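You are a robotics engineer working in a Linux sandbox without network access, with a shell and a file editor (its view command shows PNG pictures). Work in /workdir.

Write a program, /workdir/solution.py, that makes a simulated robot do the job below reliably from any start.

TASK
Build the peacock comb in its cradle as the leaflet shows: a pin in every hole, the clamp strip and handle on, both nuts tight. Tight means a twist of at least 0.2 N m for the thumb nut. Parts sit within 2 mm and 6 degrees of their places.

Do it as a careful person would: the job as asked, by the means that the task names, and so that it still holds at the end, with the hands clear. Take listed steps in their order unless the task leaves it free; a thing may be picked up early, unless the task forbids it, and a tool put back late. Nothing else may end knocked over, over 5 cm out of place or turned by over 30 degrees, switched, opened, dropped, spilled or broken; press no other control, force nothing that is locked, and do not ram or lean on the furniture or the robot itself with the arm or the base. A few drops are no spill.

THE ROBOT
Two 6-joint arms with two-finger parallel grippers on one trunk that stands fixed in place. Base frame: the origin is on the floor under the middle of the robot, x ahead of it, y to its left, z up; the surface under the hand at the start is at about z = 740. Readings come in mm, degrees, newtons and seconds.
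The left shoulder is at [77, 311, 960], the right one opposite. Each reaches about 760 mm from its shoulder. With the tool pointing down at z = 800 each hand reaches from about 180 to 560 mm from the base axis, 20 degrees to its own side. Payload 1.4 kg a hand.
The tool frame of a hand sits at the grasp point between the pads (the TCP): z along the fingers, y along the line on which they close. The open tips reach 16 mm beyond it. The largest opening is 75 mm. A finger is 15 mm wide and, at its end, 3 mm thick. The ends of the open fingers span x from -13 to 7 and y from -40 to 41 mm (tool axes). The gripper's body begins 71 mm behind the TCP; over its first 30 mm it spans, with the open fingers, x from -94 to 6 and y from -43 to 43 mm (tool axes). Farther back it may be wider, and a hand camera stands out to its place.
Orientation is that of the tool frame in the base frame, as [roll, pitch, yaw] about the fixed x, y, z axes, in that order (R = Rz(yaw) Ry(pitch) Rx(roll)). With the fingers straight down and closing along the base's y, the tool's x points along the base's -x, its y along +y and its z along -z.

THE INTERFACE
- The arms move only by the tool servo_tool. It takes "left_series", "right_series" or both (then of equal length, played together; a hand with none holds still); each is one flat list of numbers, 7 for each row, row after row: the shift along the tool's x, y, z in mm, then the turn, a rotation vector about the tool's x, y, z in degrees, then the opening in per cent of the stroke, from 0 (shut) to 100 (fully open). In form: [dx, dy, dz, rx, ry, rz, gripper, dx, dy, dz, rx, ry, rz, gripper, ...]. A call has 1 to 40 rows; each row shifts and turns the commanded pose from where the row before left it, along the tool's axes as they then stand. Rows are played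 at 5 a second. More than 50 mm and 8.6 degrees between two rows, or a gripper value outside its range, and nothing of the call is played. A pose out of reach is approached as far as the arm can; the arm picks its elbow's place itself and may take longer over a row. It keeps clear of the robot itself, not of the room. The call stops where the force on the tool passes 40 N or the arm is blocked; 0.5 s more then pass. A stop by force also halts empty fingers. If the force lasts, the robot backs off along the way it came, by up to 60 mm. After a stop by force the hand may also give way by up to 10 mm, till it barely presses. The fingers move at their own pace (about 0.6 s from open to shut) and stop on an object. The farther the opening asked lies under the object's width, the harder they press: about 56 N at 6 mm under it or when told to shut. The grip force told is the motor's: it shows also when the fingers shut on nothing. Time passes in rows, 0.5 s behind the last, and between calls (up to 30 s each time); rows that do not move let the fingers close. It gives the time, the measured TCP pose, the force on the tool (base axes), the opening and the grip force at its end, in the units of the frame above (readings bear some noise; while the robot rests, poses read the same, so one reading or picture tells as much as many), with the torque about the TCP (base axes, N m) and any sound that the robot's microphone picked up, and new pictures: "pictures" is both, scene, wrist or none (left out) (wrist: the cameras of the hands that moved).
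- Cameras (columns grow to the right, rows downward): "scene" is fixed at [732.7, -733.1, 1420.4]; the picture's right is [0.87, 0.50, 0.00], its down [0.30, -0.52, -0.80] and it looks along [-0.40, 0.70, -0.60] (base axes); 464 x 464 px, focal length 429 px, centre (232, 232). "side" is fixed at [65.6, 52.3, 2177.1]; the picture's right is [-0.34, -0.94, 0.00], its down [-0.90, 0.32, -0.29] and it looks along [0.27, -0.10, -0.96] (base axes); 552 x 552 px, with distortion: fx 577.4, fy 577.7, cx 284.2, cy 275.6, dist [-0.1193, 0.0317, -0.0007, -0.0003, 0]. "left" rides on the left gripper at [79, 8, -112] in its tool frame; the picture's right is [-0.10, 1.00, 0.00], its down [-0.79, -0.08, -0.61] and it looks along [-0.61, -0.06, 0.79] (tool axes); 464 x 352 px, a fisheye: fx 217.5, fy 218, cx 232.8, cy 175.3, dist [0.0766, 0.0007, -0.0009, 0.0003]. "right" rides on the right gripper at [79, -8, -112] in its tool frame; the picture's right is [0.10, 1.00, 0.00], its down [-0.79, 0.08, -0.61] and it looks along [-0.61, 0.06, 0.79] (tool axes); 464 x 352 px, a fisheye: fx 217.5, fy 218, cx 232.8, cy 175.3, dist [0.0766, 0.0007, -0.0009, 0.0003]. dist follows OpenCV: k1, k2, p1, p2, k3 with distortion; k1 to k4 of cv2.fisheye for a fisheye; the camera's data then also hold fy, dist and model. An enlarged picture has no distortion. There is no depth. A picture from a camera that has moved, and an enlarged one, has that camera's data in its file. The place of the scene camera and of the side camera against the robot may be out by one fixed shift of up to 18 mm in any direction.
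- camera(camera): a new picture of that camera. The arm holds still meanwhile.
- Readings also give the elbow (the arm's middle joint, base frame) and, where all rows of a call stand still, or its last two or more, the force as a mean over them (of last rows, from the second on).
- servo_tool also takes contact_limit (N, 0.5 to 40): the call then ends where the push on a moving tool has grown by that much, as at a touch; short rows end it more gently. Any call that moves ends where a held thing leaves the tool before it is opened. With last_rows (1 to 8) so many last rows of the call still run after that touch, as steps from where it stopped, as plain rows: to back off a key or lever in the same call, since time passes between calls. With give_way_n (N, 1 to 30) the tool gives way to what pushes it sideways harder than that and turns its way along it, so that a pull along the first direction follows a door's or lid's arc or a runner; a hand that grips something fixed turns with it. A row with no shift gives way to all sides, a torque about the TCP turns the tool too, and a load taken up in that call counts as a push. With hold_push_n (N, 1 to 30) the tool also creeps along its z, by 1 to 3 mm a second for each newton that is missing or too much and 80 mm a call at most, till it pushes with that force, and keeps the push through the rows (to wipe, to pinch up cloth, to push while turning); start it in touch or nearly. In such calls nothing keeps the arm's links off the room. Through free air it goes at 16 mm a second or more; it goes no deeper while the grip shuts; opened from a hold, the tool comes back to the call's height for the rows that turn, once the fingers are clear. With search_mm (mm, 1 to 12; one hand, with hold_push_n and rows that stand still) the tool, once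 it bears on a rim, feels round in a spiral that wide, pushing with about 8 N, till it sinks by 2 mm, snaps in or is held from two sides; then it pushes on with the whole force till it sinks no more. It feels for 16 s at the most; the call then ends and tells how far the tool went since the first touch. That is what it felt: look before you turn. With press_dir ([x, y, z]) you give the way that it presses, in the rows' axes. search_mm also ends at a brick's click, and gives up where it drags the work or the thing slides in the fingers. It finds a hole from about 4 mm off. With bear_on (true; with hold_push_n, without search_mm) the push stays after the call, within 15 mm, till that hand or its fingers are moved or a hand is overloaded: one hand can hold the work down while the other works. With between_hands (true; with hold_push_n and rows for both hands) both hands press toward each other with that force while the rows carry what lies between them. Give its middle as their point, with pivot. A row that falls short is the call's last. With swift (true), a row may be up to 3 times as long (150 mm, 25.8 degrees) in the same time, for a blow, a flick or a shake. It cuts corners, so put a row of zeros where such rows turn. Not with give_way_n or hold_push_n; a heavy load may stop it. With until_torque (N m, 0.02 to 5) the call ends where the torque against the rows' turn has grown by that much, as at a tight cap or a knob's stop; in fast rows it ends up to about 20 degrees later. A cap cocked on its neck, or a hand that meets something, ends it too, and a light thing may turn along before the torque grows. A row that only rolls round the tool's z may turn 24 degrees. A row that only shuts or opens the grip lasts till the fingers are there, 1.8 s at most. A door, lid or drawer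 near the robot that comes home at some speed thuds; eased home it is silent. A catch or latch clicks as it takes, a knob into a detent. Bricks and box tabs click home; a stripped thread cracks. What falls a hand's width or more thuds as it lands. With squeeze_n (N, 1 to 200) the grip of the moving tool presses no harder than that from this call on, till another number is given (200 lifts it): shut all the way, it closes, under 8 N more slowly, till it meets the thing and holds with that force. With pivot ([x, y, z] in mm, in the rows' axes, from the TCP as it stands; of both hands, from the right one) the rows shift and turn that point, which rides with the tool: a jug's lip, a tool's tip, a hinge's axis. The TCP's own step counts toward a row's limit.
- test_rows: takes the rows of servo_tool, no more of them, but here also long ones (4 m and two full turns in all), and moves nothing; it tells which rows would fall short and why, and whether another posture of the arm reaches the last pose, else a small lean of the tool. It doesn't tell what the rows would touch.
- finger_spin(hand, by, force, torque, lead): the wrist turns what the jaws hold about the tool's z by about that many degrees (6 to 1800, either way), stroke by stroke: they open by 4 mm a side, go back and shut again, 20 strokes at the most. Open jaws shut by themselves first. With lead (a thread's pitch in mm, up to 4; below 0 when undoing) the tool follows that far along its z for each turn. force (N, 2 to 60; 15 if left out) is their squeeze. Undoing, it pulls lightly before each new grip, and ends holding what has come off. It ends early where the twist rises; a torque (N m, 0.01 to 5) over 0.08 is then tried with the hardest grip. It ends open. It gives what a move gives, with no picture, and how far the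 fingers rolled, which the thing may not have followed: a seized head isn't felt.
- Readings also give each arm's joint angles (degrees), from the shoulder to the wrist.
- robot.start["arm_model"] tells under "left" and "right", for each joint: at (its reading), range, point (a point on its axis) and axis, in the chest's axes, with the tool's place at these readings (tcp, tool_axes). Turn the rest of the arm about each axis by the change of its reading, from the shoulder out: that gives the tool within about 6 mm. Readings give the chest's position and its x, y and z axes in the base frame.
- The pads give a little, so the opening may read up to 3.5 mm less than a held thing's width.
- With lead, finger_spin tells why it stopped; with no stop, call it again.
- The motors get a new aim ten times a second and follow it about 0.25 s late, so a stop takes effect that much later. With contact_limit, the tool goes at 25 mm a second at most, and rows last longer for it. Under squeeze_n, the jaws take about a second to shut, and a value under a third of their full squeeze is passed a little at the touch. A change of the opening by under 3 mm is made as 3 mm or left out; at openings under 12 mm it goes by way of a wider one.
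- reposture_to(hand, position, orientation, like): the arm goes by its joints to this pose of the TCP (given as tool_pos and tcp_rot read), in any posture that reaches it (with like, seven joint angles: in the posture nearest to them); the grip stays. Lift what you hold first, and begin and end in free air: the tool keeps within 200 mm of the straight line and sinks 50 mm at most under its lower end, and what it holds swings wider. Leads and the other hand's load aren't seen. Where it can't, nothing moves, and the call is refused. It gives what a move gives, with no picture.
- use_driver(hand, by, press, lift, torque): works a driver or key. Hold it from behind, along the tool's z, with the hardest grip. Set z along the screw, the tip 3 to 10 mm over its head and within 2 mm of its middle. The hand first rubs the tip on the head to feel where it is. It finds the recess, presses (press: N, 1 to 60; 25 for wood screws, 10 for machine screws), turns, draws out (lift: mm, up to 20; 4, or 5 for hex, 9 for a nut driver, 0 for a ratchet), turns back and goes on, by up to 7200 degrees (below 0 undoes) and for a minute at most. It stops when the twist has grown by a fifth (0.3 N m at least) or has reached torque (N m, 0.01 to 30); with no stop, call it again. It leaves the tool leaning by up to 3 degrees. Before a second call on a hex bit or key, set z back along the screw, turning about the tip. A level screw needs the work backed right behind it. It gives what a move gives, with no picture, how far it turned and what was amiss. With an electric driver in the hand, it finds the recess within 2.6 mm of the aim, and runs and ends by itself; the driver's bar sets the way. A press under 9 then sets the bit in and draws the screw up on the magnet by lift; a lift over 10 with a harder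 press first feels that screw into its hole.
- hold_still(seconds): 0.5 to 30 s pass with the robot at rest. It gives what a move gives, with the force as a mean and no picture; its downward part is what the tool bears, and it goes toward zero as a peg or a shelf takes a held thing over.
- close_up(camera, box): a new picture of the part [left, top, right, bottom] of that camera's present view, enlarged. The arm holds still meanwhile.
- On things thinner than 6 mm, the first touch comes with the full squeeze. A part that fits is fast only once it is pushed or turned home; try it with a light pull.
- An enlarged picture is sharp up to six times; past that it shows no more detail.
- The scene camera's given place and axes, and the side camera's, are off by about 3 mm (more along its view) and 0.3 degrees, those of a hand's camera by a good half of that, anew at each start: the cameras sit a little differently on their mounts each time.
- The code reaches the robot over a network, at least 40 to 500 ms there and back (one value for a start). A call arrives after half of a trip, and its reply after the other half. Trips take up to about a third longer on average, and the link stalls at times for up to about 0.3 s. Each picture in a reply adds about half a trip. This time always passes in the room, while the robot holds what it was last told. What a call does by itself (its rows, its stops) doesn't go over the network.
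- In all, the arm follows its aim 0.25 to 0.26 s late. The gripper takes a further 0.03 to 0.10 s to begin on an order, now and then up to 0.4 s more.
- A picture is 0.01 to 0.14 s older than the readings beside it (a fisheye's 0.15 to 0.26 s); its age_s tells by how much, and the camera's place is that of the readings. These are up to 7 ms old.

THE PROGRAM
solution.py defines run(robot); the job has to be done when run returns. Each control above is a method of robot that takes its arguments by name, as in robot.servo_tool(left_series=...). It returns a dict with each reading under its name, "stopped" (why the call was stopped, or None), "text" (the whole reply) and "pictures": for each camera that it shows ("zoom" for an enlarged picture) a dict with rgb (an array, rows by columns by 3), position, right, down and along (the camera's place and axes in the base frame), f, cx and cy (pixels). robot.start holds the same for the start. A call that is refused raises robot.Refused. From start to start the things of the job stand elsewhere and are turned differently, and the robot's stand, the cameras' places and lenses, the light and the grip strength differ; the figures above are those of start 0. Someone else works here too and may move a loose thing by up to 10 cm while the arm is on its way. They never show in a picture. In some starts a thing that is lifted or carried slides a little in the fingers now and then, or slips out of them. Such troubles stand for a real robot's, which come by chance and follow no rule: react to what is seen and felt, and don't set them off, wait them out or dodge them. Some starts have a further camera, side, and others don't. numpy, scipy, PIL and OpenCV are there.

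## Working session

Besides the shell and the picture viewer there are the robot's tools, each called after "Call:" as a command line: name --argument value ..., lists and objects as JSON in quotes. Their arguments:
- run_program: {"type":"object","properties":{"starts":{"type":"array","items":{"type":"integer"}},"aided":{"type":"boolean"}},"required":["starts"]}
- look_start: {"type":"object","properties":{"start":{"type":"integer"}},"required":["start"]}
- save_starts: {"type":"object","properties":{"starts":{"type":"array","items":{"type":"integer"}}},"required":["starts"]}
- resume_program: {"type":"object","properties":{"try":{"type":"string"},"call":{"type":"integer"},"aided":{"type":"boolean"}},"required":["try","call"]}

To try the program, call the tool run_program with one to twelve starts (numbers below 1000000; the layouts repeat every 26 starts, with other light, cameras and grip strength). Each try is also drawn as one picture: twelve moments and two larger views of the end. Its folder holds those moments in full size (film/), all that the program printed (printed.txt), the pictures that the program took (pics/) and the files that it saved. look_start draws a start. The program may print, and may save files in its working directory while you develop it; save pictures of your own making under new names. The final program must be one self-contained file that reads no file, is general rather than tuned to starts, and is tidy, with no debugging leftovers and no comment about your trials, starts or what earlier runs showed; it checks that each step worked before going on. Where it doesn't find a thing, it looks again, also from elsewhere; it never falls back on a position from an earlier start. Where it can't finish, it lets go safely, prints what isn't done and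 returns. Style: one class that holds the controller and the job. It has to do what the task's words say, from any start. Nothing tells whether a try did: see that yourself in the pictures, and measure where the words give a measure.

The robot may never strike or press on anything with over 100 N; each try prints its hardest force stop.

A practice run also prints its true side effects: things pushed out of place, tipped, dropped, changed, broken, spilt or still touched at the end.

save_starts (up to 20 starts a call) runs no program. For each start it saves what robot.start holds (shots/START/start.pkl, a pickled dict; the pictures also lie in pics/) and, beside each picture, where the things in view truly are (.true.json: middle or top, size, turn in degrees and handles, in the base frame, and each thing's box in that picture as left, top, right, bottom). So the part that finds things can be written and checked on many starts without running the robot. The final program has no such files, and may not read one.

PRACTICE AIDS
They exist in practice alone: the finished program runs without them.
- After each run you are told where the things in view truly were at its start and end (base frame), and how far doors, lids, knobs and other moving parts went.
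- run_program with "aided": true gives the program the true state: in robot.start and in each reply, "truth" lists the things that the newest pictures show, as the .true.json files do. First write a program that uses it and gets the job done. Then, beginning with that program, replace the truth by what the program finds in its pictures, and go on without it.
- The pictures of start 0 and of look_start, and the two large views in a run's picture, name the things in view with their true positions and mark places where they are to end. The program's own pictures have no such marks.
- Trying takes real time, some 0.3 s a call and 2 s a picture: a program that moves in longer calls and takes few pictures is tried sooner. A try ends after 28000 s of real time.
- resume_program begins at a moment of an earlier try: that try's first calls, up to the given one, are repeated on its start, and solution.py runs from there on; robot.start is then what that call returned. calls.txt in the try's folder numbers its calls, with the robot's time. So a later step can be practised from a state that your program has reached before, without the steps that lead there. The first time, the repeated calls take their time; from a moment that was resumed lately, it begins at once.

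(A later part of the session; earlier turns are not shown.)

```bash
cd /workdir; sed -n 1,330p src/f_job.py
```

```text
    # ------------------------------------------------------------ planning

    def room(self, hand, T, gap, *left_out):
        """How far the hand and its load stay from everything else at this pose."""
        scene = self.scene(hand.load, *left_out)
        least = clearance(hand_shape(round(gap)), T, scene)
        return clearance(hand.load.kind.body, T @ hand.grip, scene, least) if hand.load else least

    def apart(self, hand, q, other_q):
        """The distance between the two arms."""
        return cdist(skeleton(hand.chain, q), skeleton(self.other(hand).chain, other_q)).min()

    def strain(self, hand, T):
        """A cost that grows toward the ends of the arm's reach and where something has gone wrong."""
        q = self.solve(hand, T, 4)
        if q is None:
            return np.inf
        spare = np.minimum(q - hand.chain.limits[:, 0], hand.chain.limits[:, 1] - q)
        costs = np.r_[max(0, 75 - q[2]) / 15, np.maximum(0, 20 - spare) / 10, (q[4] - 90) / 50, q[5] / 90]
        return costs @ costs + sum(2 * np.exp(-np.sum((q - bad) ** 2) / 20 ** 2) for bad in hand.troubles)

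    def way_off(self, hand, thing, P, hold):
        """The room on the freest way off from a hold, and that way: upward, or backward from under something."""
        T, best = P @ hold, (-np.inf, None)
        for back in (0, 2):
            out = unit(way_out(T) - back * unit(T[:3, 2] * (1, 1, 0)))
            room = min(self.room(hand, frame(out * way) @ T, thing.opening, thing) for way in (0, 20, 40))
            if lies_low(P):
                room = min(room, 3 + clearance(thing.kind.body, frame(out * 30) @ P, [(COMB, np.eye(4))]))
            best = max(best, (room, out), key=lambda pair: pair[0])
            if room > 0.5 or not lies_low(P):
                break
        return best

    def easiest(self, hand, thing, choices, hold, most):
        """Of some (cost, pose) pairs for a thing, the one where the hand holds it best, with the whole cost."""
        corners, rated = hand_shape(thing.opening).points, []
        for cost, P in choices:
            points = at(P @ hold, corners)
            if cost < most and (P @ hold)[2, 2] < -0.15 and (points[:, 2] - ground(points) > 0.15 * (14 - corners[:, 2])).all():
                rated.append((cost + self.strain(hand, frame(way_out(P @ hold) * 35) @ P @ hold), P))
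        best = (most, None)
        for cost, P in sorted(rated, key=lambda pair: pair[0]):
            if cost >= best[0]:
                break
            room = self.way_off(hand, thing, P, hold)[0]
            cost += (max(0, 4 - room) / 3) ** 2
            if room > 0.5 and cost < best[0] and self.solve(hand, P @ hold, 4) is not None:
                best = (cost, P)
        return best

    def plan(self, thing, pose, grips, goals, most=30.0):
        """The hand and the hold that take a thing from a pose to one of the (cost, pose) goals most easily."""
        best = SimpleNamespace(cost=most, hand=None)
        starts = [(0, pose @ frame(R=R)) for R in thing.kind.turns]
        for (cost, hold), hand in product(sorted(grips, key=lambda pair: pair[0]), self.hands):
            first, start = self.easiest(hand, thing, starts, hold, best.cost - cost)
            if start is not None:
                last, goal = self.easiest(hand, thing, goals, hold, best.cost - cost - first)
                if goal is not None:
                    best = SimpleNamespace(cost=cost + first + last, hand=hand, hold=hold, start=start, goal=goal)
        return best if best.hand else None

    def plan_direct(self, thing, pose, goal):
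        return self.plan(thing, pose, thing.kind.grips, [(0, goal @ frame(R=R)) for R in thing.kind.turns])

    def free_places(self, thing, goal, lays, onward=True):
        """Poses in which a thing may be let go over the board, each with a cost for the way on from there."""
        kind, places = thing.kind, []
        for (x, y), lay in product(LAY_BYS, lays):
            place = np.array([x, y, BOARD_TOP])
            rest = lying(kind, lay, place)
            if clearance(kind.body, rest, [(COMB, np.eye(4))] + self.scenery(thing)[1:]) < 19:
                continue
            way = self.plan_direct(thing, rest, goal) if onward else SimpleNamespace(cost=(y / 200) ** 2)
            if way:
                places += [(way.cost + (tilt / 12) ** 2, lying(kind, lay @ R @ spin(Y * tilt), place + Z))
                           for R in kind.turns[::2 if kind.round else 1] for tilt in kind.leeway]
        return places

    def plan_detour(self, thing, goal, most):
        """A way to lay a thing down anew, where it cannot well go to its goal as it lies."""
        kind = thing.kind
        for rank, lays in enumerate(kind.lays):
            way = self.plan(thing, thing.pose, kind.spare_grips, self.free_places(thing, goal, lays, not rank), most - 30 * bool(rank))
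            if way:
                return way
        return None

    def find_way(self, thing, goal):
        """The way on for a thing, and whether it ends at the goal; in a tight spot the jaws open less."""
        for thing.opening in thing.kind.openings:
            direct = self.plan_direct(thing, thing.pose, goal)
            detour = None if direct and direct.cost <= 5 else self.plan_detour(thing, goal, direct.cost - 3 if direct else 60)
            if direct or detour:
                break
        return detour or direct, not detour

    def route(self, hand, goal, gap=None):
        """Postures on the lowest way to a pose that keeps clear of everything."""
        last = self.solve(hand, goal)
        if last is None:
            raise Unfinished('a place is out of reach')
        ends = [(hand.q, self.pose(hand)), (last, goal)]
        best = (-np.inf, None)
        for k in range(12):
            level = min(T[2, 3] for _, T in ends) + 20 * k
            up, down = ([q] + (self.line(hand, frame(Z * (level - T[2, 3])) @ T, start=q) if level > T[2, 3] + 1 else []) for q, T in ends)
            over = swing(up[-1], down[-1], 3.0 * max(0, k - 5))
            room = min(min(self.room(hand, true_pose(hand, q, hand.slack)[0], max(hand.gap, gap or 0)),
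                           8 + trunk_room(hand.chain, q)) for q in over)
            if room > best[0]:
                best = (room, up[1:] + over + down[-2::-1])
            if room > 12:
                break
        log('   travel room %.1f' % best[0])
        return best[1]

    def travel(self, hand, goal, gap=None, picture=False):
        """Takes the tool to a pose; the other arm makes way if it has to."""
        other = self.other(hand)
        for crowded in (False, True):
            path = self.route(hand, goal, gap)
            if crowded or min(self.apart(hand, q, other.q) for q in path) < min(130, self.apart(hand, hand.q, other.q) - 5):
                self.park(other)
            if self.play(hand, path, gap, picture):
                return
            if self.reply['stopped']:
                break
        raise Unfinished(f'the {hand.name} arm was stopped on its way')

    # ------------------------------------------------------------ getting ready

    def park(self, hand):
        self.play(hand, self.route(hand, hand.to_kit @ frame((290, 440 * hand.side, 1000), lean(10 * hand.side, 15))))

    def go_look(self, hand, point, heading, pitch, picture=False):
        """Takes an open hand to a point to look from; where that strains the arm, it stays nearer and leans out."""
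        poses = [frame(point + Y * hand.side * 25 * k, lean(heading, pitch + 4 * k)) for k in range(6)]
        self.travel(hand, next((T for T in poses if self.strain(hand, T) < 5), poses[-1]), STROKE, picture)

    def calibrate(self, hand):
        """Finds the hand against the kit, and its camera against its fingers."""
        for point, pitch in (((-130, 120 * hand.side, 940), 15), ((-150, 30 * hand.side, 880), 5)):
            self.go_look(hand, point, self.heading(hand, point), pitch, True)
        if not self.look(hand).sure:
            raise Unfinished(f'the {hand.name} camera does not show the kit')
        views = [self.zoom(hand, at(self.pose(hand), [(7, y, 16), (-15, y, 0), (7, y, -10)])) for y in (hand.gap / 2, -hand.gap / 2)]
        T = self.pose(hand)
        for view in views:
            view.pose, view.hidden, view.faith = T @ hand.eye, [], 75
        fingers = shape(finger_solids(hand.gap, (FINGER_END, FINGER_ROOT)))
        seen = fit(views, fingers, T, spread(2, 0.17), views[0].pose[:3, 3], self.scene(), 5, (36, 12, 4))
        log('fingers', between(np.eye(4), inv(T) @ seen.pose, np.zeros(3)), seen.found)
        hand.eye = inv(seen.pose) @ T @ hand.eye
        hand.error[30:36] += between(np.eye(4), inv(T) @ seen.pose, np.zeros(3))
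        hand.view = None

    def stand_by(self, hand, point):
        """Puts a free hand where its camera sees the point from its own side, clear of the other arm."""
        for distance, heading in product((350, 400, 450), (45, 60, 75)):
            R = lean(-heading * hand.side, 38)
            T = frame(point - R @ (hand.eye[:3, 3] + distance * unit(np.array([-0.4, 0, 1]))), R)
            q = self.solve(hand, T)
            if q is not None and self.apart(hand, q, self.other(hand).q) > 145:
                if np.linalg.norm(self.pose(hand)[:3, 3] - T[:3, 3]) > 70:
                    self.travel(hand, T, STROKE, True)
                return

    # ------------------------------------------------------------ finding the parts

    def close_views(self, hands, points):
        views = [view for view in (self.zoom(hand, points) for hand in hands) if view]
        for view in views:
            view.faith = 25
        return views

    def measure(self, hands, thing, cov, pivot=None):
        """Finds a thing anew near the place where it should be; tells whether it shows there."""
        kind, scene = thing.kind, self.scene(thing)
        views = self.close_views(hands, at(thing.pose, kind.body.marks))
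        seen = fit_part(views, kind, thing.pose, cov, scene, pivot)
        if seen.merit < WELL_SEEN and thing.loose:
            wide = cov + spread((3, 3, 3 if len(views) > 1 else 0.3), 3) + spread(0, 5 if kind.round else (0, 7, 0), thing.pose[:3, :3])
            other = fit_part(views, kind, thing.pose, wide, scene, pivot, (70, 30, 10, 4))
            log('   wide', other.pose[:3, 3], 'merit %.2f for %.2f' % (other.merit, seen.merit))
            seen = other if other.merit > 1.25 * seen.merit else seen
        log('   measure', kind.name, seen.pose[:3, 3], seen.pose[:3, 2], 'moved', between(thing.pose, seen.pose, thing.pose[:3, 3]), 'found %.2f n %d' % (seen.found, seen.count), len(views), 'merit %.2f' % seen.merit)
        snap(kind.name, views, [(kind.body, seen.pose), (KIT, np.eye(4))], self.scenery(thing))
        if seen.found > BARELY_SEEN:
            thing.pose = seen.pose
        return seen.found > BARELY_SEEN

    def confirm(self, hands, thing, cov):
        if not self.measure(hands, thing, cov):
            thing.last, thing.pose = thing.pose, None
            raise Unfinished(f'the {thing.kind.name} is not where it was')

    def examine(self, thing, guesses):
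        """Takes a thing as found at the best of some guesses, each a few poses close together; a miss there counts against it."""
        kind = thing.kind
        for poses in guesses:
            poses = [T @ frame(Y * shift) for T in poses for shift in kind.shifts]
            views = self.close_views(self.hands, np.concatenate([at(T, kind.body.points) for T in poses]))
            seen = fit_any(views, kind, poses, self.scene())
            seen.merit *= 0.75 ** sum(np.linalg.norm(at(seen.pose, kind.middle) - at(T, kind.middle)) < 10 for T in thing.misses)
            log('   examine', kind.name, poses[0][:3, 3], '->', seen.pose[:3, 3], seen.pose[:3, 2], 'merit %.2f found %.2f n %d' % (seen.merit, seen.found, seen.count))
            snap(kind.name, views, [(kind.body, seen.pose)], self.scene())
            if seen.count > 25 and seen.merit > thing.merit:
                thing.merit, thing.guess = seen.merit, seen.pose
            if thing.merit > CLEARLY_SEEN:
                break
        if thing.merit > WELL_SEEN:
            thing.pose = thing.guess

    def survey(self, wanted, goal, first):
        """Finds all parts that lie loose, going from one lookout to the next till the wanted one is found."""
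        for thing in self.things:
            thing.merit = 0.0
            if thing.loose and thing.pose is not None and lies_low(thing.pose):
                thing.last, thing.pose = thing.pose, None
        for (x, y, z), heading, pitch in LOOKOUTS[first:] + LOOKOUTS[:first]:
            for hand in self.hands:
                self.go_look(hand, (x, y * hand.side, z), heading * hand.side, pitch)
            views = [self.look(hand) for hand in self.hands]
            for thing in self.things:
                if thing.pose is None and thing.last is not None:
                    self.examine(thing, [[thing.last]] + [[goal]] * (thing is wanted))
            for thing in self.things:
                if thing.pose is None:
                    places = [spot for view in views for spot in spots(view, self.scene(), thing.kind, 6 if thing.kind.round else 2)]
                    self.examine(thing, [rest_poses(thing.kind, spot) for spot in distinct(places)])
            if wanted.pose is not None:
                return
        if wanted.merit < BARELY_SEEN:
            raise Unfinished(f'the {wanted.kind.name} is nowhere to be seen')
        wanted.pose = wanted.guess

    # ------------------------------------------------------------ taking and placing

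    def watch_load(self, hand):
        """Measures, with both hands' cameras, how the load sits between the fingers."""
        self.look(hand)
        T = self.pose(hand)
        if not self.measure([hand, self.other(hand)], hand.load, spread((1.5, 0.7, 1.5), (1.5, 3, 1.5), T[:3, :3]), at(T, PAD)):
            self.carry(hand)
            raise Unfinished(f'the {hand.load.kind.name} does not show in the fingers')
        hand.grip = inv(self.pose(hand)) @ hand.load.pose
        log('   grip', hand.grip[:3, 3], hand.grip[:3, 2])

    def hover(self, hand, entry, height):
        """The pose from which the shoulder alone sinks the tool by this height to the entry pose."""
        q = self.posture(hand, entry)[0]
        J = true_pose(hand, q, hand.slack)[1]
        q = q + np.eye(6)[1] * height / J[2, 1]
        return true_pose(hand, q, hand.slack)[0], J[:, 1]

    def sink(self, hand, depth):
        J = true_pose(hand, hand.q, hand.slack)[1]
        count = int(depth / 3) + 1
        self.play(hand, [hand.q - np.eye(6)[1] * depth / J[2, 1] * (k + 1) / count for k in range(count)], picture=True, free=False)

    def rise(self, hand, height, picture=False):
        self.play(hand, self.line(hand, frame(Z * height) @ self.pose(hand), 8), picture=picture, free=False)

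    def close_on(self, hand, G, width):
        """Brings the open jaws exactly to a pose and shuts them; tells whether they hold something of this width."""
        weigh = demands(G, at(G, PAD), 1.2, 1.2, 2)
        for allowed in (2, 3, 4):
            if self.trim(hand, G, weigh) < allowed:
                self.play(hand, gap=0)
                return -4 < hand.gap - width < 2.5
            self.play(hand, self.line(hand, frame(way_out(G) * 8) @ G))
            self.play(hand, self.line(hand, G, 4))
        return False

    def take(self, thing, way):
        hand, kind = way.hand, thing.kind
        thing.pose = way.start
        thing.misses.append(thing.pose)
        out, racked = self.way_off(hand, thing, thing.pose, way.hold)[1], not lies_low(thing.pose)
        self.travel(hand, frame(out * 40) @ thing.pose @ way.hold, thing.opening, True)
        self.confirm([hand], thing, self.doubt(hand) + (spread((1, 1, 0.3), 0.3) if racked else spread((1.5, 1.5, 0.5), 1.5)))
        self.play(hand, self.line(hand, frame(out * 16) @ thing.pose @ way.hold), picture=True)
        self.confirm([hand], thing, spread((0.7, 0.7, 0.4), 0.4))
        G = thing.pose @ way.hold
        self.play(hand, self.line(hand, frame(out) @ G, 5))
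        thing.last = thing.pose
        if not self.close_on(hand, G, kind.width):
            thing.pose = None
            self.back_off(hand, thing.opening)
            raise Unfinished(f'the fingers missed the {kind.name}')
        thing.misses.pop()
        self.look(hand)
        hand.load, hand.grip = thing, inv(self.pose(hand)) @ thing.pose
        log('   grip', hand.grip[:3, 3], hand.grip[:3, 2])
        self.play(hand, self.line(hand, frame(Z * (kind.entry + 14 - thing.pose[2, 3]) if racked else out * 28) @ self.pose(hand), 8), free=False)

    def line_up(self, hand, entry):
        """Brings the load just over its entry pose, so that sinking takes it there."""
        for _ in range(6):
            G, slide = self.hover(hand, entry @ inv(hand.grip), 6)
            leads = at(G @ hand.grip, hand.load.kind.leads)
            weigh = demands(G, leads, 0.8, 2.5, 2.5, slide[:3] + np.cross(slide[3:] * DEG, leads.mean(0) - G[:3, 3]))
            miss = np.linalg.norm(weigh @ between(self.pose(hand), G, G[:3, 3]))
            log('   miss', miss)
            if miss < 1.4:
                return
            before = hand.q
            self.trim(hand, G, weigh)
            if hand.q is before:
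                return
            self.watch_load(hand)

    def offset(self, thing, goal):
        """How far a thing's leading points lie beside and above those of its goal, and its tilt against it."""
        goal = max((goal @ frame(R=R) for R in thing.kind.turns), key=lambda T: T[:3, 0] @ thing.pose[:3, 0])
        off = at(thing.pose, thing.kind.leads) - at(goal, thing.kind.leads)
        return np.linalg.norm(off[:, :2], axis=1).max(), off[:, 2].max(), np.arccos(min(1, thing.pose[2, 2])) / DEG

    def sits(self, thing, goal):
        beside, above, tilt = self.offset(thing, goal)
        log('   sits', beside, above, tilt)
        return beside < 3 and abs(above) < 2 and tilt < 5

    def start_in(self, hand, entry, goal):
        """Sinks the load from over its entry pose, and farther if it only rubs; tells whether it has entered."""
        thing = hand.load
        for depth in (8, 18):
            self.sink(hand, thing.pose[2, 3] - max(entry[2, 3] - depth, goal[2, 3] + 9 - depth))
```

```bash
cd /workdir; sed -n 330,561p src/f_job.py
```

```text
            self.sink(hand, thing.pose[2, 3] - max(entry[2, 3] - depth, goal[2, 3] + 9 - depth))
            self.watch_load(hand)
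            beside, above, _ = self.offset(thing, entry)
            log('   entered', beside, above)
            if beside > 2.5 or above < -2.5:
                return beside < 2.5
        return False

    def insert(self, hand, goal):
        """Starts the load into its hole or onto its studs, and lowers it home."""
        thing = hand.load
        entry = frame(Z * (thing.kind.entry - goal[2, 3])) @ goal
        self.travel(hand, frame(Z * 15) @ entry @ inv(hand.grip), picture=True)
        self.stand_by(self.other(hand), np.r_[goal[:2, 3], 835])
        for _ in range(5):
            self.watch_load(hand)
            self.line_up(hand, entry)
            if self.start_in(hand, entry, goal):
                self.play(hand, self.line(hand, goal @ inv(hand.grip), 4), picture=True, free=False)
                self.watch_load(hand)
                if self.offset(thing, goal)[1] < max(4, 0.4 * (entry[2, 3] - goal[2, 3])):
                    return
            self.rise(hand, entry[2, 3] + 14 - at(thing.pose, thing.kind.leads * (1, 1, 0))[:, 2].min(), True)
        raise Unfinished(f'the {thing.kind.name} does not go in')

    def back_off(self, hand, gap):
        self.play(hand, gap=gap)
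        T = self.pose(hand)
        self.play(hand, self.line(hand, frame(way_out(T) * 40) @ T), picture=True)

    def let_go(self, hand):
        thing, hand.load = hand.load, None
        self.back_off(hand, thing.opening)

    def lay_down(self, hand, place):
        """Lets the load go just over the board; it is then to be found anew."""
        thing = hand.load
        self.travel(hand, frame(Z * 20) @ place @ inv(hand.grip), picture=True)
        with suppress(Unfinished):
            self.watch_load(hand)
        G = place @ inv(hand.grip)
        self.play(hand, self.line(hand, frame(Z * 3) @ G, 5))
        self.sink(hand, max(1, at(thing.pose, thing.kind.body.points)[:, 2].min() - BOARD_TOP))
        self.let_go(hand)
        thing.last, thing.pose = None, None

    def recover(self, goal):
        """Frees both hands after a mishap."""
        for hand in self.hands:
            if hand.load:
                thing = hand.load
                self.rise(hand, np.clip(thing.kind.entry + 14 - thing.pose[2, 3], 5, 70))
                places = self.free_places(thing, goal, [lay for lays in thing.kind.lays for lay in lays], False)
                places += [(10, thing.last)] * int(lies_low(thing.last))
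                place = self.easiest(hand, thing, places, inv(hand.grip), 60.0)[1]
                if place is None:
                    self.let_go(hand)
                    thing.pose = None
                else:
                    self.lay_down(hand, place)
            elif hand.gap < 1:
                self.back_off(hand, PINS.openings[0])

    def mount(self, thing, goal):
        """Puts a part in its place, with fresh tries after a mishap."""
        reason, lookout = f'the {thing.kind.name} does not stay in its place', 0
        for _ in range(8):
            if thing.pose is None:
                self.survey(thing, goal, lookout)
            if self.sits(thing, goal):
                thing.loose = False
                dump(self)
                return
            way, direct = self.find_way(thing, goal)
            if way is None:
                reason, lookout = f'the {thing.kind.name} lies where no hand can take it', (lookout + 1) % len(LOOKOUTS)
                thing.last, thing.pose = None, None
                continue
            log('PLAN', thing.kind.name, 'direct' if direct else 'DETOUR', way.hand.name, way.cost, thing.opening, (way.start @ way.hold)[:3, 2], (way.goal @ way.hold)[:3, 2], way.goal[:3, 3])
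            try:
                self.take(thing, way)
                if direct:
                    self.insert(way.hand, way.goal)
                    self.let_go(way.hand)
                    self.confirm(self.hands, thing, spread((1, 1, 2), 1))
                else:
                    self.lay_down(way.hand, way.goal)
            except Unfinished as mishap:
                reason = mishap
                log('MISHAP', mishap)
                way.hand.troubles.append(way.hand.q)
                self.recover(goal)
        raise Unfinished(reason)

    # ------------------------------------------------------------ turning the nuts

    def sweep(self, hand, nut):
        """The widest run of holds round a nut, in the order of tightening; the fingertips stay well over its seat."""
        place = frame(nut.pose[:3, 3])
        middle, best = self.heading(hand, nut.pose[:3, 3]), (-20.0, None)
        for pitch in range(16, 47, 6):
            holds = [grip(Z * 11, PAD, middle - k * NUT_STEP, pitch) for k in range(-13, 14)]
            costs = np.array([self.strain(hand, place @ hold) + 100 * (self.room(hand, place @ hold, NUT_CLEAR, nut) < 1.5) for hold in holds])
            for count in range(18, 6, -1):
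                for k in range(len(holds) - count + 1):
                    score = count * NUT_STEP / 20 - costs[k:k + count].max() - ((pitch - 20) / 12) ** 2
                    if score > best[0]:
                        best = (score, holds[k:k + count])
        if best[1] is None:
            raise Unfinished('no hand can turn the thumb nut')
        log('SWEEP', hand.name, best[0], len(best[1]), best[1][0][:3, 2])
        return best[1]

    def through(self, hand, poses):
        path = [hand.q]
        for T in poses:
            path.append(self.posture(hand, T, path[-1])[0])
        return path[1:]

    def stroke(self, hand, nut, holds, most, twist):
        """Turns a nut by one grip, feeling the twist on the way; tells whether it takes the given one at the end."""
        if not self.close_on(hand, frame(nut.pose[:3, 3]) @ holds[0], NUTS.width):
            self.back_off(hand, NUT_CLEAR)
            raise Unfinished('the fingers do not get hold of the thumb nut')
        start, running = self.pose(hand), nut.pose[2, 3] > NUT_SEAT + 1.2
        axis, count, pace = at(start, PAD), min(len(holds) - 1, int(most / NUT_STEP) + 1), 9 if running else 1
        step = -NUT_STEP * np.array([0, 0, 2 * THREAD_PITCH / 360, 0, 0, 1])
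        poses = [nudge(step * (k + 1), axis) @ start for k in range(count)]
        felt = [0.0]
        for k in range(0, count, pace):
            ran = self.play(hand, self.through(hand, poses[k:k + pace]), free=False)
            moment = self.reply[hand.name + '_moment'][2]
            if running or not nut.idle:
                nut.idle.append(moment)
            felt.append((felt[-1] + 2 * (moment - np.median(nut.idle))) / 3)
            if not ran or felt[-1] > twist or sum(t > twist * 0.6 for t in felt) > 7:
                break
        by = -between(start, self.pose(hand), axis)[5]
        log('STROKE', hand.name[0], round(by), np.array(felt[1:]), 'z %.2f' % nut.pose[2, 3])
        self.play(hand, gap=NUT_CLEAR)
        nut.pose = frame(-Z * by / 360 * THREAD_PITCH) @ nut.pose
        place = frame(nut.pose[:3, 3])
        self.play(hand, self.through(hand, [place @ hold for hold in holds[max(0, round(by / NUT_STEP) - 1)::-1]]), picture=True)
        return max(felt[-4:]) > 0.85 * twist

    def screw(self, hand, nut, height, twist):
        """Turns a nut down to a height, or till it takes a twist above that of running free; tells whether it does.

        Its height is reckoned from the turns, and corrected where the camera shows that it does not follow them."""
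        holds = self.sweep(hand, nut)
        G = frame(nut.pose[:3, 3]) @ holds[0]
        self.travel(hand, frame(Z * 25) @ G, NUT_CLEAR, True)
        self.play(hand, self.line(hand, G, 5), picture=True)
        for _ in range(60):
            reckoned = nut.pose = frame((0, STUD_Y * hand.side, nut.pose[2, 3]))
            self.measure([hand], nut, spread((0.5, 0.5, 0.4), 0.5))
            x, y, z = (nut.pose - reckoned)[:3, 3]
            log('   seen z %.2f' % z)
            nut.pose = frame((x, y, 0.35 * (z - np.clip(z, -SIGHT_PLAY, SIGHT_PLAY)))) @ reckoned
            left = (nut.pose[2, 3] - height) / THREAD_PITCH * 360
            if left < 20 or self.stroke(hand, nut, holds, left, twist):
                self.back_off(hand, NUT_CLEAR)
                return left >= 20
        self.back_off(hand, NUT_CLEAR)
        raise Unfinished('a thumb nut does not run down its stud')

    def tighten(self, hand, nut):
        if not self.screw(hand, nut, NUT_SEAT - 3, TIGHT):
            raise Unfinished('a thumb nut does not get tight')
        if nut.pose[2, 3] > NUT_SEAT + 2:
            raise Unfinished('a thumb nut binds above its seat')

    # ------------------------------------------------------------ the job

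    def nearest(self, kind, goal):
        loose = [t for t in self.things if t.kind is kind and t.loose]
        return min(loose, key=lambda t: np.inf if t.pose is None else abs(t.pose[1, 3] - goal[1, 3]))

    def get_ready(self):
        for hand in self.hands:
            self.park(hand)
        if not any(self.find_kit(name) for name in ('scene', 'side', 'scene') if name in self.robot.start['pictures']):
            raise Unfinished('the kit is nowhere to be seen')
        for hand in self.hands:
            self.calibrate(hand)
            self.stand_by(hand, Z * HANDLE_SEAT)

    def put_pins(self):
        for hole in NEAR_ROW + FAR_ROW:
            goal = frame((*hole, BAR_TOP))
            self.mount(self.nearest(PINS, goal), goal)

    def put_strip(self):
        self.mount(self.nearest(STRIPS, np.eye(4)), frame(Z * STRIP_SEAT))

    def put_handle(self):
        self.mount(self.nearest(HANDLES, np.eye(4)), frame(Z * HANDLE_SEAT))

    def put_nuts(self):
        """The strip rocks on the outer pins, so the first nut waits just over its seat till the second bears."""
        for hand, height in zip(self.hands, (NUT_SEAT + 0.25, NUT_SEAT - 2)):
            goal = frame((0, STUD_Y * hand.side, THREAD_TOP))
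            hand.nut = self.nearest(NUTS, goal)
            self.mount(hand.nut, goal)
            hand.nut.pose = goal
            self.screw(hand, hand.nut, height, SNUG)

    def tighten_nuts(self):
        """Goes over both nuts in turn, three times, since a nut may catch for a moment before it is tight."""
        for hand in self.hands * 3:
            self.tighten(hand, hand.nut)

    def build(self):
        steps = [('finding the kit', self.get_ready), ('the pins', self.put_pins), ('the clamp strip', self.put_strip),
                 ('the handle', self.put_handle), ('the thumb nuts', self.put_nuts), ('tightening the nuts', self.tighten_nuts)]
        try:
            while steps:
                steps[0][1]()
                steps.pop(0)
                dump(self)
            print('The comb is built and both nuts are tight.')
        except (Unfinished, self.robot.Refused) as reason:
            print(f'Not done: {", ".join(name for name, _ in steps)} ({reason}).')
        with suppress(Unfinished, self.robot.Refused):
            self.recover(np.eye(4))
        for hand in self.hands:
            with suppress(Unfinished, self.robot.Refused):
                self.park(hand)


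def run(robot):
    CombBuilder(robot).build()
```

```bash
cd /workdir; cat src/b_kit.py; cat exp/e19.py exp/e20.py; cat mk.sh; cat tmp/gap.py tmp/plan.py
```

```text
# ---------------------------------------------------------------- the kit's measures

TABLE_TOP, BOARD_TOP, BAR_TOP, STUD_TOP = 740.0, 753.0, 808.8, 846.3
SKID_TOP, RACK_TOP = 761.0, 807.0
BOARD_X, BOARD_Y, TABLE_EDGE = (-180.0, 119.6), (-410.0, 410.0), -240.0
IN_FRONT = (480.0, 0.0, 0.0)
SIDES = {'left': 1, 'right': -1}
NEAR_ROW = [(-11.0, y) for y in (77.0, 33.0, -11.0, -55.0)]
FAR_ROW = [(11.0, y) for y in (-77.0, -33.0, 11.0, 55.0)]
RACK_X, RACK_Y = 20.0, (200.0, 242.0, 284.0, 326.0)
STUD_Y = 108.0
PIN_HEAD, PIN_SHANK = 12.0, 50.0
STRIP_THICK, FOOT_THICK, NUT_HIGH, NUT_WIDE = 8.0, 3.0, 15.0, 26.0
GRIP_HEIGHT = 34.0
STRIP_SEAT = BAR_TOP + PIN_HEAD
HANDLE_SEAT = STRIP_SEAT + STRIP_THICK
NUT_SEAT = HANDLE_SEAT + FOOT_THICK
THREAD_TOP, THREAD_PITCH = 838.0, 1.0
NUT_CLEAR = 38.0
NUT_STEP = 8
SIGHT_PLAY = 0.6
SNUG, TIGHT = 0.12, 0.33
LAY_BYS = [(-105, y) for y in range(-270, 271, 90)] + [(-55, -280), (-55, 280)]
LOOKOUTS = [((-190, 190, 1000), -8, 16), ((-70, 300, 1000), -20, 22), ((-200, 90, 930), 10, 10), ((-150, 400, 950), -30, 16)]


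def bore(radius, x, y, z):
    return turned([(radius, -0.02), (radius, 0.02)], HOLE, (x, y, z), sides=16)


def kit_shape():
    solids = [block(BOARD_X, BOARD_Y, (TABLE_TOP, BOARD_TOP), PLY, TABLE),
              block((-21, 21), (-125, 125), (795, BAR_TOP), MAPLE)]
    for s in (1, -1):
        solids += [block((-30, 30), (94 * s, 136 * s), (BOARD_TOP, 795), WALNUT),
                   block((-30, 30), (125.5 * s, 136 * s), (795, 803.7), WALNUT),
                   block((-30, -21.5), (94 * s, 125.5 * s), (795, 803.7), WALNUT),
                   block((21.5, 30), (94 * s, 125.5 * s), (795, 803.7), WALNUT),
                   block((8, 32), (175 * s, 351 * s), (793, RACK_TOP), WALNUT),
                   block((8, 32), (175 * s, 185 * s), (BOARD_TOP, 793), WALNUT),
                   block((8, 32), (341 * s, 351 * s), (BOARD_TOP, 793), WALNUT),
                   block((-120, -90), (200 + 66 * s, 200 + 74 * s), (BOARD_TOP, SKID_TOP), MAPLE),
                   turned([(3, BAR_TOP), (3, 841.5), (1, STUD_TOP)], STEEL, (0, STUD_Y * s, 0), sides=16)]
    return shape(solids)


def finger_solids(gap, sections):
    """Both fingers between cross-sections, each given as its z, its front and back x and its thickness at these."""
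    def corners(side, z, front, back, *thickness):
        return [(x, side * (y + gap / 2), z) for x, thick in zip((front, back), thickness) for y in (0, thick)]
    return [solid([c for section in part for c in corners(side, *section)], ROBOT) for side in (1, -1) for part in sections]


FINGER_END = [(16.1, 5.2, -6.5, 1.1, 1.1), (12, 7.3, -9.7, 1.8, 1.8), (-14.1, 7.3, -30.3, 6.33, 2)]
FINGER_ROOT = [FINGER_END[-1], (-66, 7.3, -71.3, 28, 2)]
FINGER_WAIST = [(-14.1, 7.3, -32, 6.33, 6), (-38, 7.3, -58, 16, 13)]
FINGER_HEEL = [FINGER_WAIST[-1], (-52, 7.3, -96, 22, 20), (-68, 7.3, -96, 25, 23)]


@lru_cache(maxsize=None)
def hand_shape(gap):
    """The fingers, the gripper's body, the wrist and the camera, in the tool frame."""
    return shape(finger_solids(gap, (FINGER_END, FINGER_WAIST, FINGER_HEEL))
                 + [block((-98, 6), (-48, 48), (-101, -66), ROBOT), block((-78, -10), (-34, 34), (-200, -101), ROBOT),
                    block((6, 93), (-22, 22), (-132, -97), ROBOT)])


KIT = kit_shape()
COMB = shape(KIT.solids[1:])
DESK = shape([block((TABLE_EDGE, 500), (-700, 700), (700, TABLE_TOP), TABLE)])
PIN = shape([turned([(6, 0), (6, PIN_HEAD - 0.7), (5.3, PIN_HEAD)], BRASS),
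             turned([(0.25, -PIN_SHANK), (1, 4 - PIN_SHANK), (1, 0)], STEEL, sides=12)])
STRIP = shape([block((-19, 19), (-125, 125), (0, STRIP_THICK), WALNUT)]
              + [bore(3.75, 0, STUD_Y * s, STRIP_THICK) for s in (1, -1)])
HANDLE = shape([block((-11, 11), (63 * s, 121 * s), (0, FOOT_THICK), BRASS) for s in (1, -1)]
               + [block((-11, 11), (63 * s, 66 * s), (FOOT_THICK, 44), BRASS) for s in (1, -1)]
               + [turned([(7, -63), (10, -35), (10.7, 0), (10, 35), (7, 63)], RED, (0, 0, GRIP_HEIGHT), spin(X * 90))]
               + [bore(3.5, 0, STUD_Y * s, FOOT_THICK) for s in (1, -1)])
NUT = shape([turned([(12.8, 5), (12.8, NUT_HIGH - 1), (12.2, NUT_HIGH)], BRASS, sides=32), turned([(7.5, 0), (7.5, 5)], BRASS),
             bore(3.1, 0, 0, NUT_HIGH)])


def ground(points):
    x, y = points[..., 0], points[..., 1]
    return np.where((x > BOARD_X[0]) & (x < BOARD_X[1]) & (np.abs(y) < BOARD_Y[1]), BOARD_TOP, TABLE_TOP)


def lies_low(T):
    """Tells whether a part lies on the ground rather than in a rack or on the comb."""
    return T[2, 3] < RACK_TOP - 10


def grip(point, pad, heading, pitch, roll=0.0):
    """The tool's pose against a thing when the pad point (tool frame) lies at its point."""
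    R = spin(Y * roll) @ lean(heading, pitch)
    return frame(point - R @ np.asarray(pad, float), R)


def way_out(T):
    """The way up between the jaws of a tool at this pose."""
    return unit(Z - T[2, 1] * T[:3, 1])


def tilted(*tilts):
    """Turns of a part, from pairs of a tilt and the number of directions in which it is wanted."""
    return [spin(Z * a) @ spin(Y * tilt) for tilt, count in tilts for a in np.arange(count) * 360 / count]


def lying(kind, R, place):
    """The pose of a part, turned so, with its middle over a place and its lowest point level with it."""
    return frame(place - np.r_[(R @ kind.middle)[:2], (kind.body.points @ R[2]).min()], R)


# What is known of each kind of part.
#   material, middle, size: the patch that shows best
#   rests, lifts: how it may be found lying, and how high over the ground
#   shifts, stray: places along its length to be tried, and how far a guess may be out in place and turn
#   weight, width, turns: its weight in N, the jaws' opening on it, and the turns that leave it the same
#   openings: the jaws' opening round it, in the open and in a tight spot
#   grips, spare_grips: holds with their costs, for putting it in place and for laying it down anew
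#   lays, leeway: how to lay it down (the best way first), and tilts from which it falls that way
#   entry, leads: its height when it meets the comb, and the points that meet it
STUDS = np.array([(0, STUD_Y * s, 0) for s in (1, -1)])
ENDWISE, ALL_ROUND = tilted((0, 2)), tilted((0, 24))
PAD = np.array([1, 0, 11.5])
PINS = SimpleNamespace(
    name='pin', body=PIN, material=BRASS, middle=Z * 6, size=(13, 13),
    rests=tilted((84, 24), (180, 1)), lifts=(0,), shifts=(0,), stray=(3.7, 10),
    weight=0.13, width=12, openings=(26, 20), turns=ALL_ROUND, round=True, entry=BAR_TOP + PIN_SHANK, leads=np.array([-Z * PIN_SHANK]),
    grips=[(((p - 36) / 12) ** 2, grip(Z * 7.5, (1.5, 0, 12), 0, p)) for p in range(24, 61, 6)]
    + [(1 + (p - 48) / 12, grip(Z * 8.8, (-1.2, 0, 13), 0, p)) for p in range(48, 67, 6)],
    spare_grips=[(0, grip(Z * 6.5, (-1, 0, 12.5), 0, p)) for p in range(-165, 181, 15)],
    lays=(tilted((84, 12)),), leeway=(0, 15, -15, 30, -30))
STRIPS = SimpleNamespace(
    name='clamp strip', body=STRIP, material=WALNUT, middle=Z * 4, size=(246, 38),
    rests=tilted((0, 1), (15, 2)), lifts=(0, 4, 8), shifts=range(-72, 73, 18), stray=((6, 6, 1.5), (1.5, 1.5, 3)),
    weight=0.7, width=38, openings=(54, 46), turns=ENDWISE, round=False, entry=STUD_TOP, leads=STUDS,
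    grips=[(((p - 24) / 12) ** 2 + (y / 20) ** 2 + (d - 9) / 2, grip((0, y, 4), (0, 0, d), -90, p))
           for p in range(12, 49, 6) for y in (0, 15, 30) for d in (9, 13, 15)],
    spare_grips=[((y / 20) ** 2 + (d - 9) / 2, grip((0, y, 4), (0, 0, d), -90, p))
                 for p in range(-12, 49, 12) for y in (-40, 0, 40) for d in (9, 13, 15)],
    lays=([spin(Z * a) for a in (-15, 0, 15)],), leeway=(0,))
HANDLES = SimpleNamespace(
    name='handle', body=HANDLE, material=RED, middle=Z * GRIP_HEIGHT, size=(124, 20),
    rests=tilted((0, 1), (25, 2), (65, 2), (90, 2), (115, 2)), lifts=(0,), shifts=range(-36, 37, 18), stray=(6, (3, 10, 3)),
    weight=1.25, width=20, openings=(38, 28), turns=ENDWISE, round=False, entry=STUD_TOP, leads=STUDS,
    grips=[(((p - 24) / 12) ** 2 + (y / 20) ** 2 + (r / 20) ** 2, grip((0, y, GRIP_HEIGHT), (0, 0, 6), -90, p, r))
           for p in range(12, 49, 6) for y in (0, 15) for r in (-30, -15, 0, 15, 30)]
    + [(2 + (d - 6) / 5 + ((p - 15) / 20) ** 2, grip(Z * GRIP_HEIGHT, (0, 0, d), -90, p, side * r))
       for p in (0, 15, 30) for side in (1, -1) for r in range(45, 90, 7) for d in (6, 11)],
    spare_grips=[((d - 6) / 4 + (p / 30) ** 2, grip(Z * GRIP_HEIGHT, (0, 0, d), -90, p, r))
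                 for p in (-12, 0, 15, 30) for r in range(-140, 141, 10) for d in (6, 11)],
    lays=([spin(Z * a) for a in (-30, 0, 30)], tilted((90, 2))), leeway=(0, 6, -6, 12, -12))
NUTS = SimpleNamespace(
    name='thumb nut', body=NUT, material=BRASS, middle=Z * 9, size=(24, 24),
    rests=tilted((0, 1), (25, 6), (50, 10), (90, 12), (135, 6), (180, 1)), lifts=(0,), shifts=(0,), stray=(3.7, 10),
    weight=0.42, width=25.6, openings=(42, 31), turns=ALL_ROUND, round=True, entry=STUD_TOP, leads=np.zeros((1, 3)),
    grips=[(((p - 22) / 12) ** 2, grip(Z * 10, PAD, 0, p)) for p in range(16, 66, 6)],
    spare_grips=[(d / 2, grip(Z * 10, PAD + Z * d, 0, p)) for p in range(-178, 180, 8) for d in (0, 2.5)],
    lays=(tilted((0, 1)), tilted((45, 4)), tilted((90, 4))), leeway=(0, 8, -8, 16, -16, 24, -24))



def undo(b,hand,steps=5):
    nut=hand.nut;holds=b.sweep(hand,nut)[::-1][2:]
    nut.pose=frame((0,STUD_Y*hand.side,nut.pose[2,3]))
    G=frame(nut.pose[:3,3])@holds[0]
    b.travel(hand,frame(Z*25)@G,NUT_CLEAR,True);b.play(hand,b.line(hand,G,5),picture=True)
    b.measure([hand],nut,spread((0.5,0.5,0.4),0.5));nut.pose=frame(nut.pose[:3,3])
    b.close_on(hand,frame(nut.pose[:3,3])@holds[0],NUTS.width)
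    start=b.pose(hand);axis=at(start,PAD);step=NUT_STEP*np.array([0,0,2/360,0,0,1]);out=[]
    for k in range(steps):
        b.play(hand,b.through(hand,[nudge(step*(k+1),axis)@start]),free=False)
        out.append(round(100*b.reply[hand.name+'_moment'][2]))
    log('UNDO',hand.name,out,'idle %.2f'%np.median(nut.idle));print('undo',hand.name,out,'idle %.2f'%np.median(nut.idle))
    b.back_off(hand,NUT_CLEAR)
def run(robot):
    b=CombBuilder(robot);b.build()
    for h in b.hands[::-1]: undo(b,h,5)
    for h in b.hands: b.park(h)

def run(robot):
    _TRUTH.append('thumb nut')
    b=CombBuilder(robot);b.get_ready()
    goal=frame((0,-STUD_Y,THREAD_TOP));b.survey(b.things[2],goal,0)
    t=b.nearest(NUTS,goal)
    try: b.mount(t,goal);print('mounted',t.pose[:3,3])
    except Unfinished as e: print('FAIL',e)
    for h in b.hands: b.park(h)
#!/bin/bash
# mk.sh [experiment file]: builds solution.py with dev hooks; mk.sh final: without
cd /workdir
if [ "$1" = final ]; then cat src/*.py | grep -vE '^\s*(log|snap|dump)\(' > solution.py; else cat src/*.py $1 dev_hooks.py > solution.py; fi
python3 -m py_compile solution.py && wc -l solution.py
__name__='x';exec(open('/workdir/tmp/plan.py').read())
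b,y0=setup(24)
for hole in NEAR_ROW+FAR_ROW:
    g=frame((*hole,BAR_TOP));t=b.nearest(PINS,g);t.pose=g;t.loose=False
b.things[0].pose=frame(Z*STRIP_SEAT);b.things[1].pose=frame(Z*HANDLE_SEAT);b.things[3].pose=None
t=b.things[2];t.pose=frame((-8,-161,753));h=b.hands[1]
for gap,zz,pad in ((33,10,PAD),(32,10,PAD),(33,11.5,PAD+Z*1.5)):
  print('gap',gap,zz,pad)
  C=hand_shape(gap).points
  for p in (34,37,40,43,46,49):
    row=''
    for a in np.arange(7.5,38,3.75):
        T=t.pose@grip(Z*zz,pad,a,p);P=at(T,C)
        r=min(b.room(h,frame(way_out(T)*w)@T,gap,t) for w in (0,20,40))
        row+=' %5.1f'%r
    print(p,row,'ground %.1f'%(P[:,2]-ground(P)-0.15*(14-C[:,2])).min(),'strain %.1f'%b.strain(h,T))
import json,pickle,glob,time,sys
exec(''.join(open(f).read() for f in sorted(glob.glob('/workdir/src/*.py'))))
np.set_printoptions(precision=2,suppress=True,linewidth=220)
log=print
def snap(*a): pass
def setup(s):
    st=pickle.load(open('/workdir/shots/%d/start.pkl'%s,'rb'));b=CombBuilder(SimpleNamespace(start=st))
    tr={}
    for f in glob.glob('/workdir/shots/%d/pics/*true.json'%s):
        j=json.load(open(f))
        for t in (j if isinstance(j,list) else j['things']): tr[(t['name'],tuple(t['centre']))]=t
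    y0=[t for t in tr.values() if t['name']=='clamp strip'][0]['centre'][1]-200
    for h in b.hands: h.to_kit=frame((-511,-y0,0))
    b.things[0].pose=frame((-105,200,761));k=2
    for t in tr.values():
        c=np.array(t['centre'])-(511,y0,0)
        if t['name']=='comb handle':
            R=spin(Z*(t['yaw']+90))@spin(Y*t['tilt']*(t['tilt']>10)*SG);b.things[1].pose=frame(c-R@(Z*22),R)
        if t['name']=='thumb nut':
            R=spin(-Y*t['tilt']);b.things[k].pose=frame(c-R@(Z*7.5),R);k+=1
    if s==1: b.things[1].pose=pickle.load(open('/workdir/tmp/h1.pkl','rb'))
    return b,y0
SG=1
def show(tag,w,t0):
    if not w: print('  ',tag,'NONE','%.1fs'%(time.time()-t0));return
    print('  ',tag,w.hand.name,'%.1f'%w.cost,'pick',(w.start@w.hold)[:3,2],'put',(w.goal@w.hold)[:3,2],'x',(w.start@w.hold)[:3,0].round(1),(w.goal@w.hold)[:3,0].round(1),'at',w.goal[:3,3].round(),w.goal[:3,2],'%.1fs'%(time.time()-t0))
if __name__=='__main__':
  for s in map(int,sys.argv[2:]):
    b,y0=setup(s);print('START',s,y0)
    for hole in NEAR_ROW+FAR_ROW:
        g=frame((*hole,BAR_TOP));t=b.nearest(PINS,g)
        if 'p' in sys.argv[1]:
            t0=time.time();show('pin %d'%t.pose[1,3],b.plan_direct(t,t.pose,g),t0)
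        t.pose=g;t.loose=False
    for K,g in ((STRIPS,frame(Z*STRIP_SEAT)),(HANDLES,frame(Z*HANDLE_SEAT)),(NUTS,frame((0,108,838))),(NUTS,frame((0,-108,838)))):
        t=b.nearest(K,g)
        if t.pose is None: print('  missing',K.name);continue
        if K.name[0] in sys.argv[1]:
          for k in range(3):
            t0=time.time();w=b.plan_direct(t,t.pose,g);show('%s %s tilt %.0f'%(K.name,t.pose[:2,3].round(),np.arccos(t.pose[2,2])/DEG),w,t0)
            if w and w.cost<=5: break
            direct=w
            t0=time.time()
            try: w=b.plan_detour(t,g,direct.cost-3 if direct else 60)
            except Unfinished as e: print('   FAIL',e,time.time()-t0);break
            show('  detour',w,t0)
            if not w: break
            P=w.goal
            if P[2,2]>0.85: R=spin(Z*np.arctan2(-P[0,1],P[1,1])/DEG);t.pose=lying(K,R,np.r_[at(P,K.middle)[:2],753])
            else: t.pose=P
        t.pose=g;t.loose=False
        if K is NUTS and 's' in sys.argv[1]:
            t.pose=frame(g[:3,3]*(1,1,0)+Z*NUT_SEAT);t0=time.time();b.sweep(b.hands[int(g[1,3]<0)],t);print('   %.1fs'%(time.time()-t0))
```

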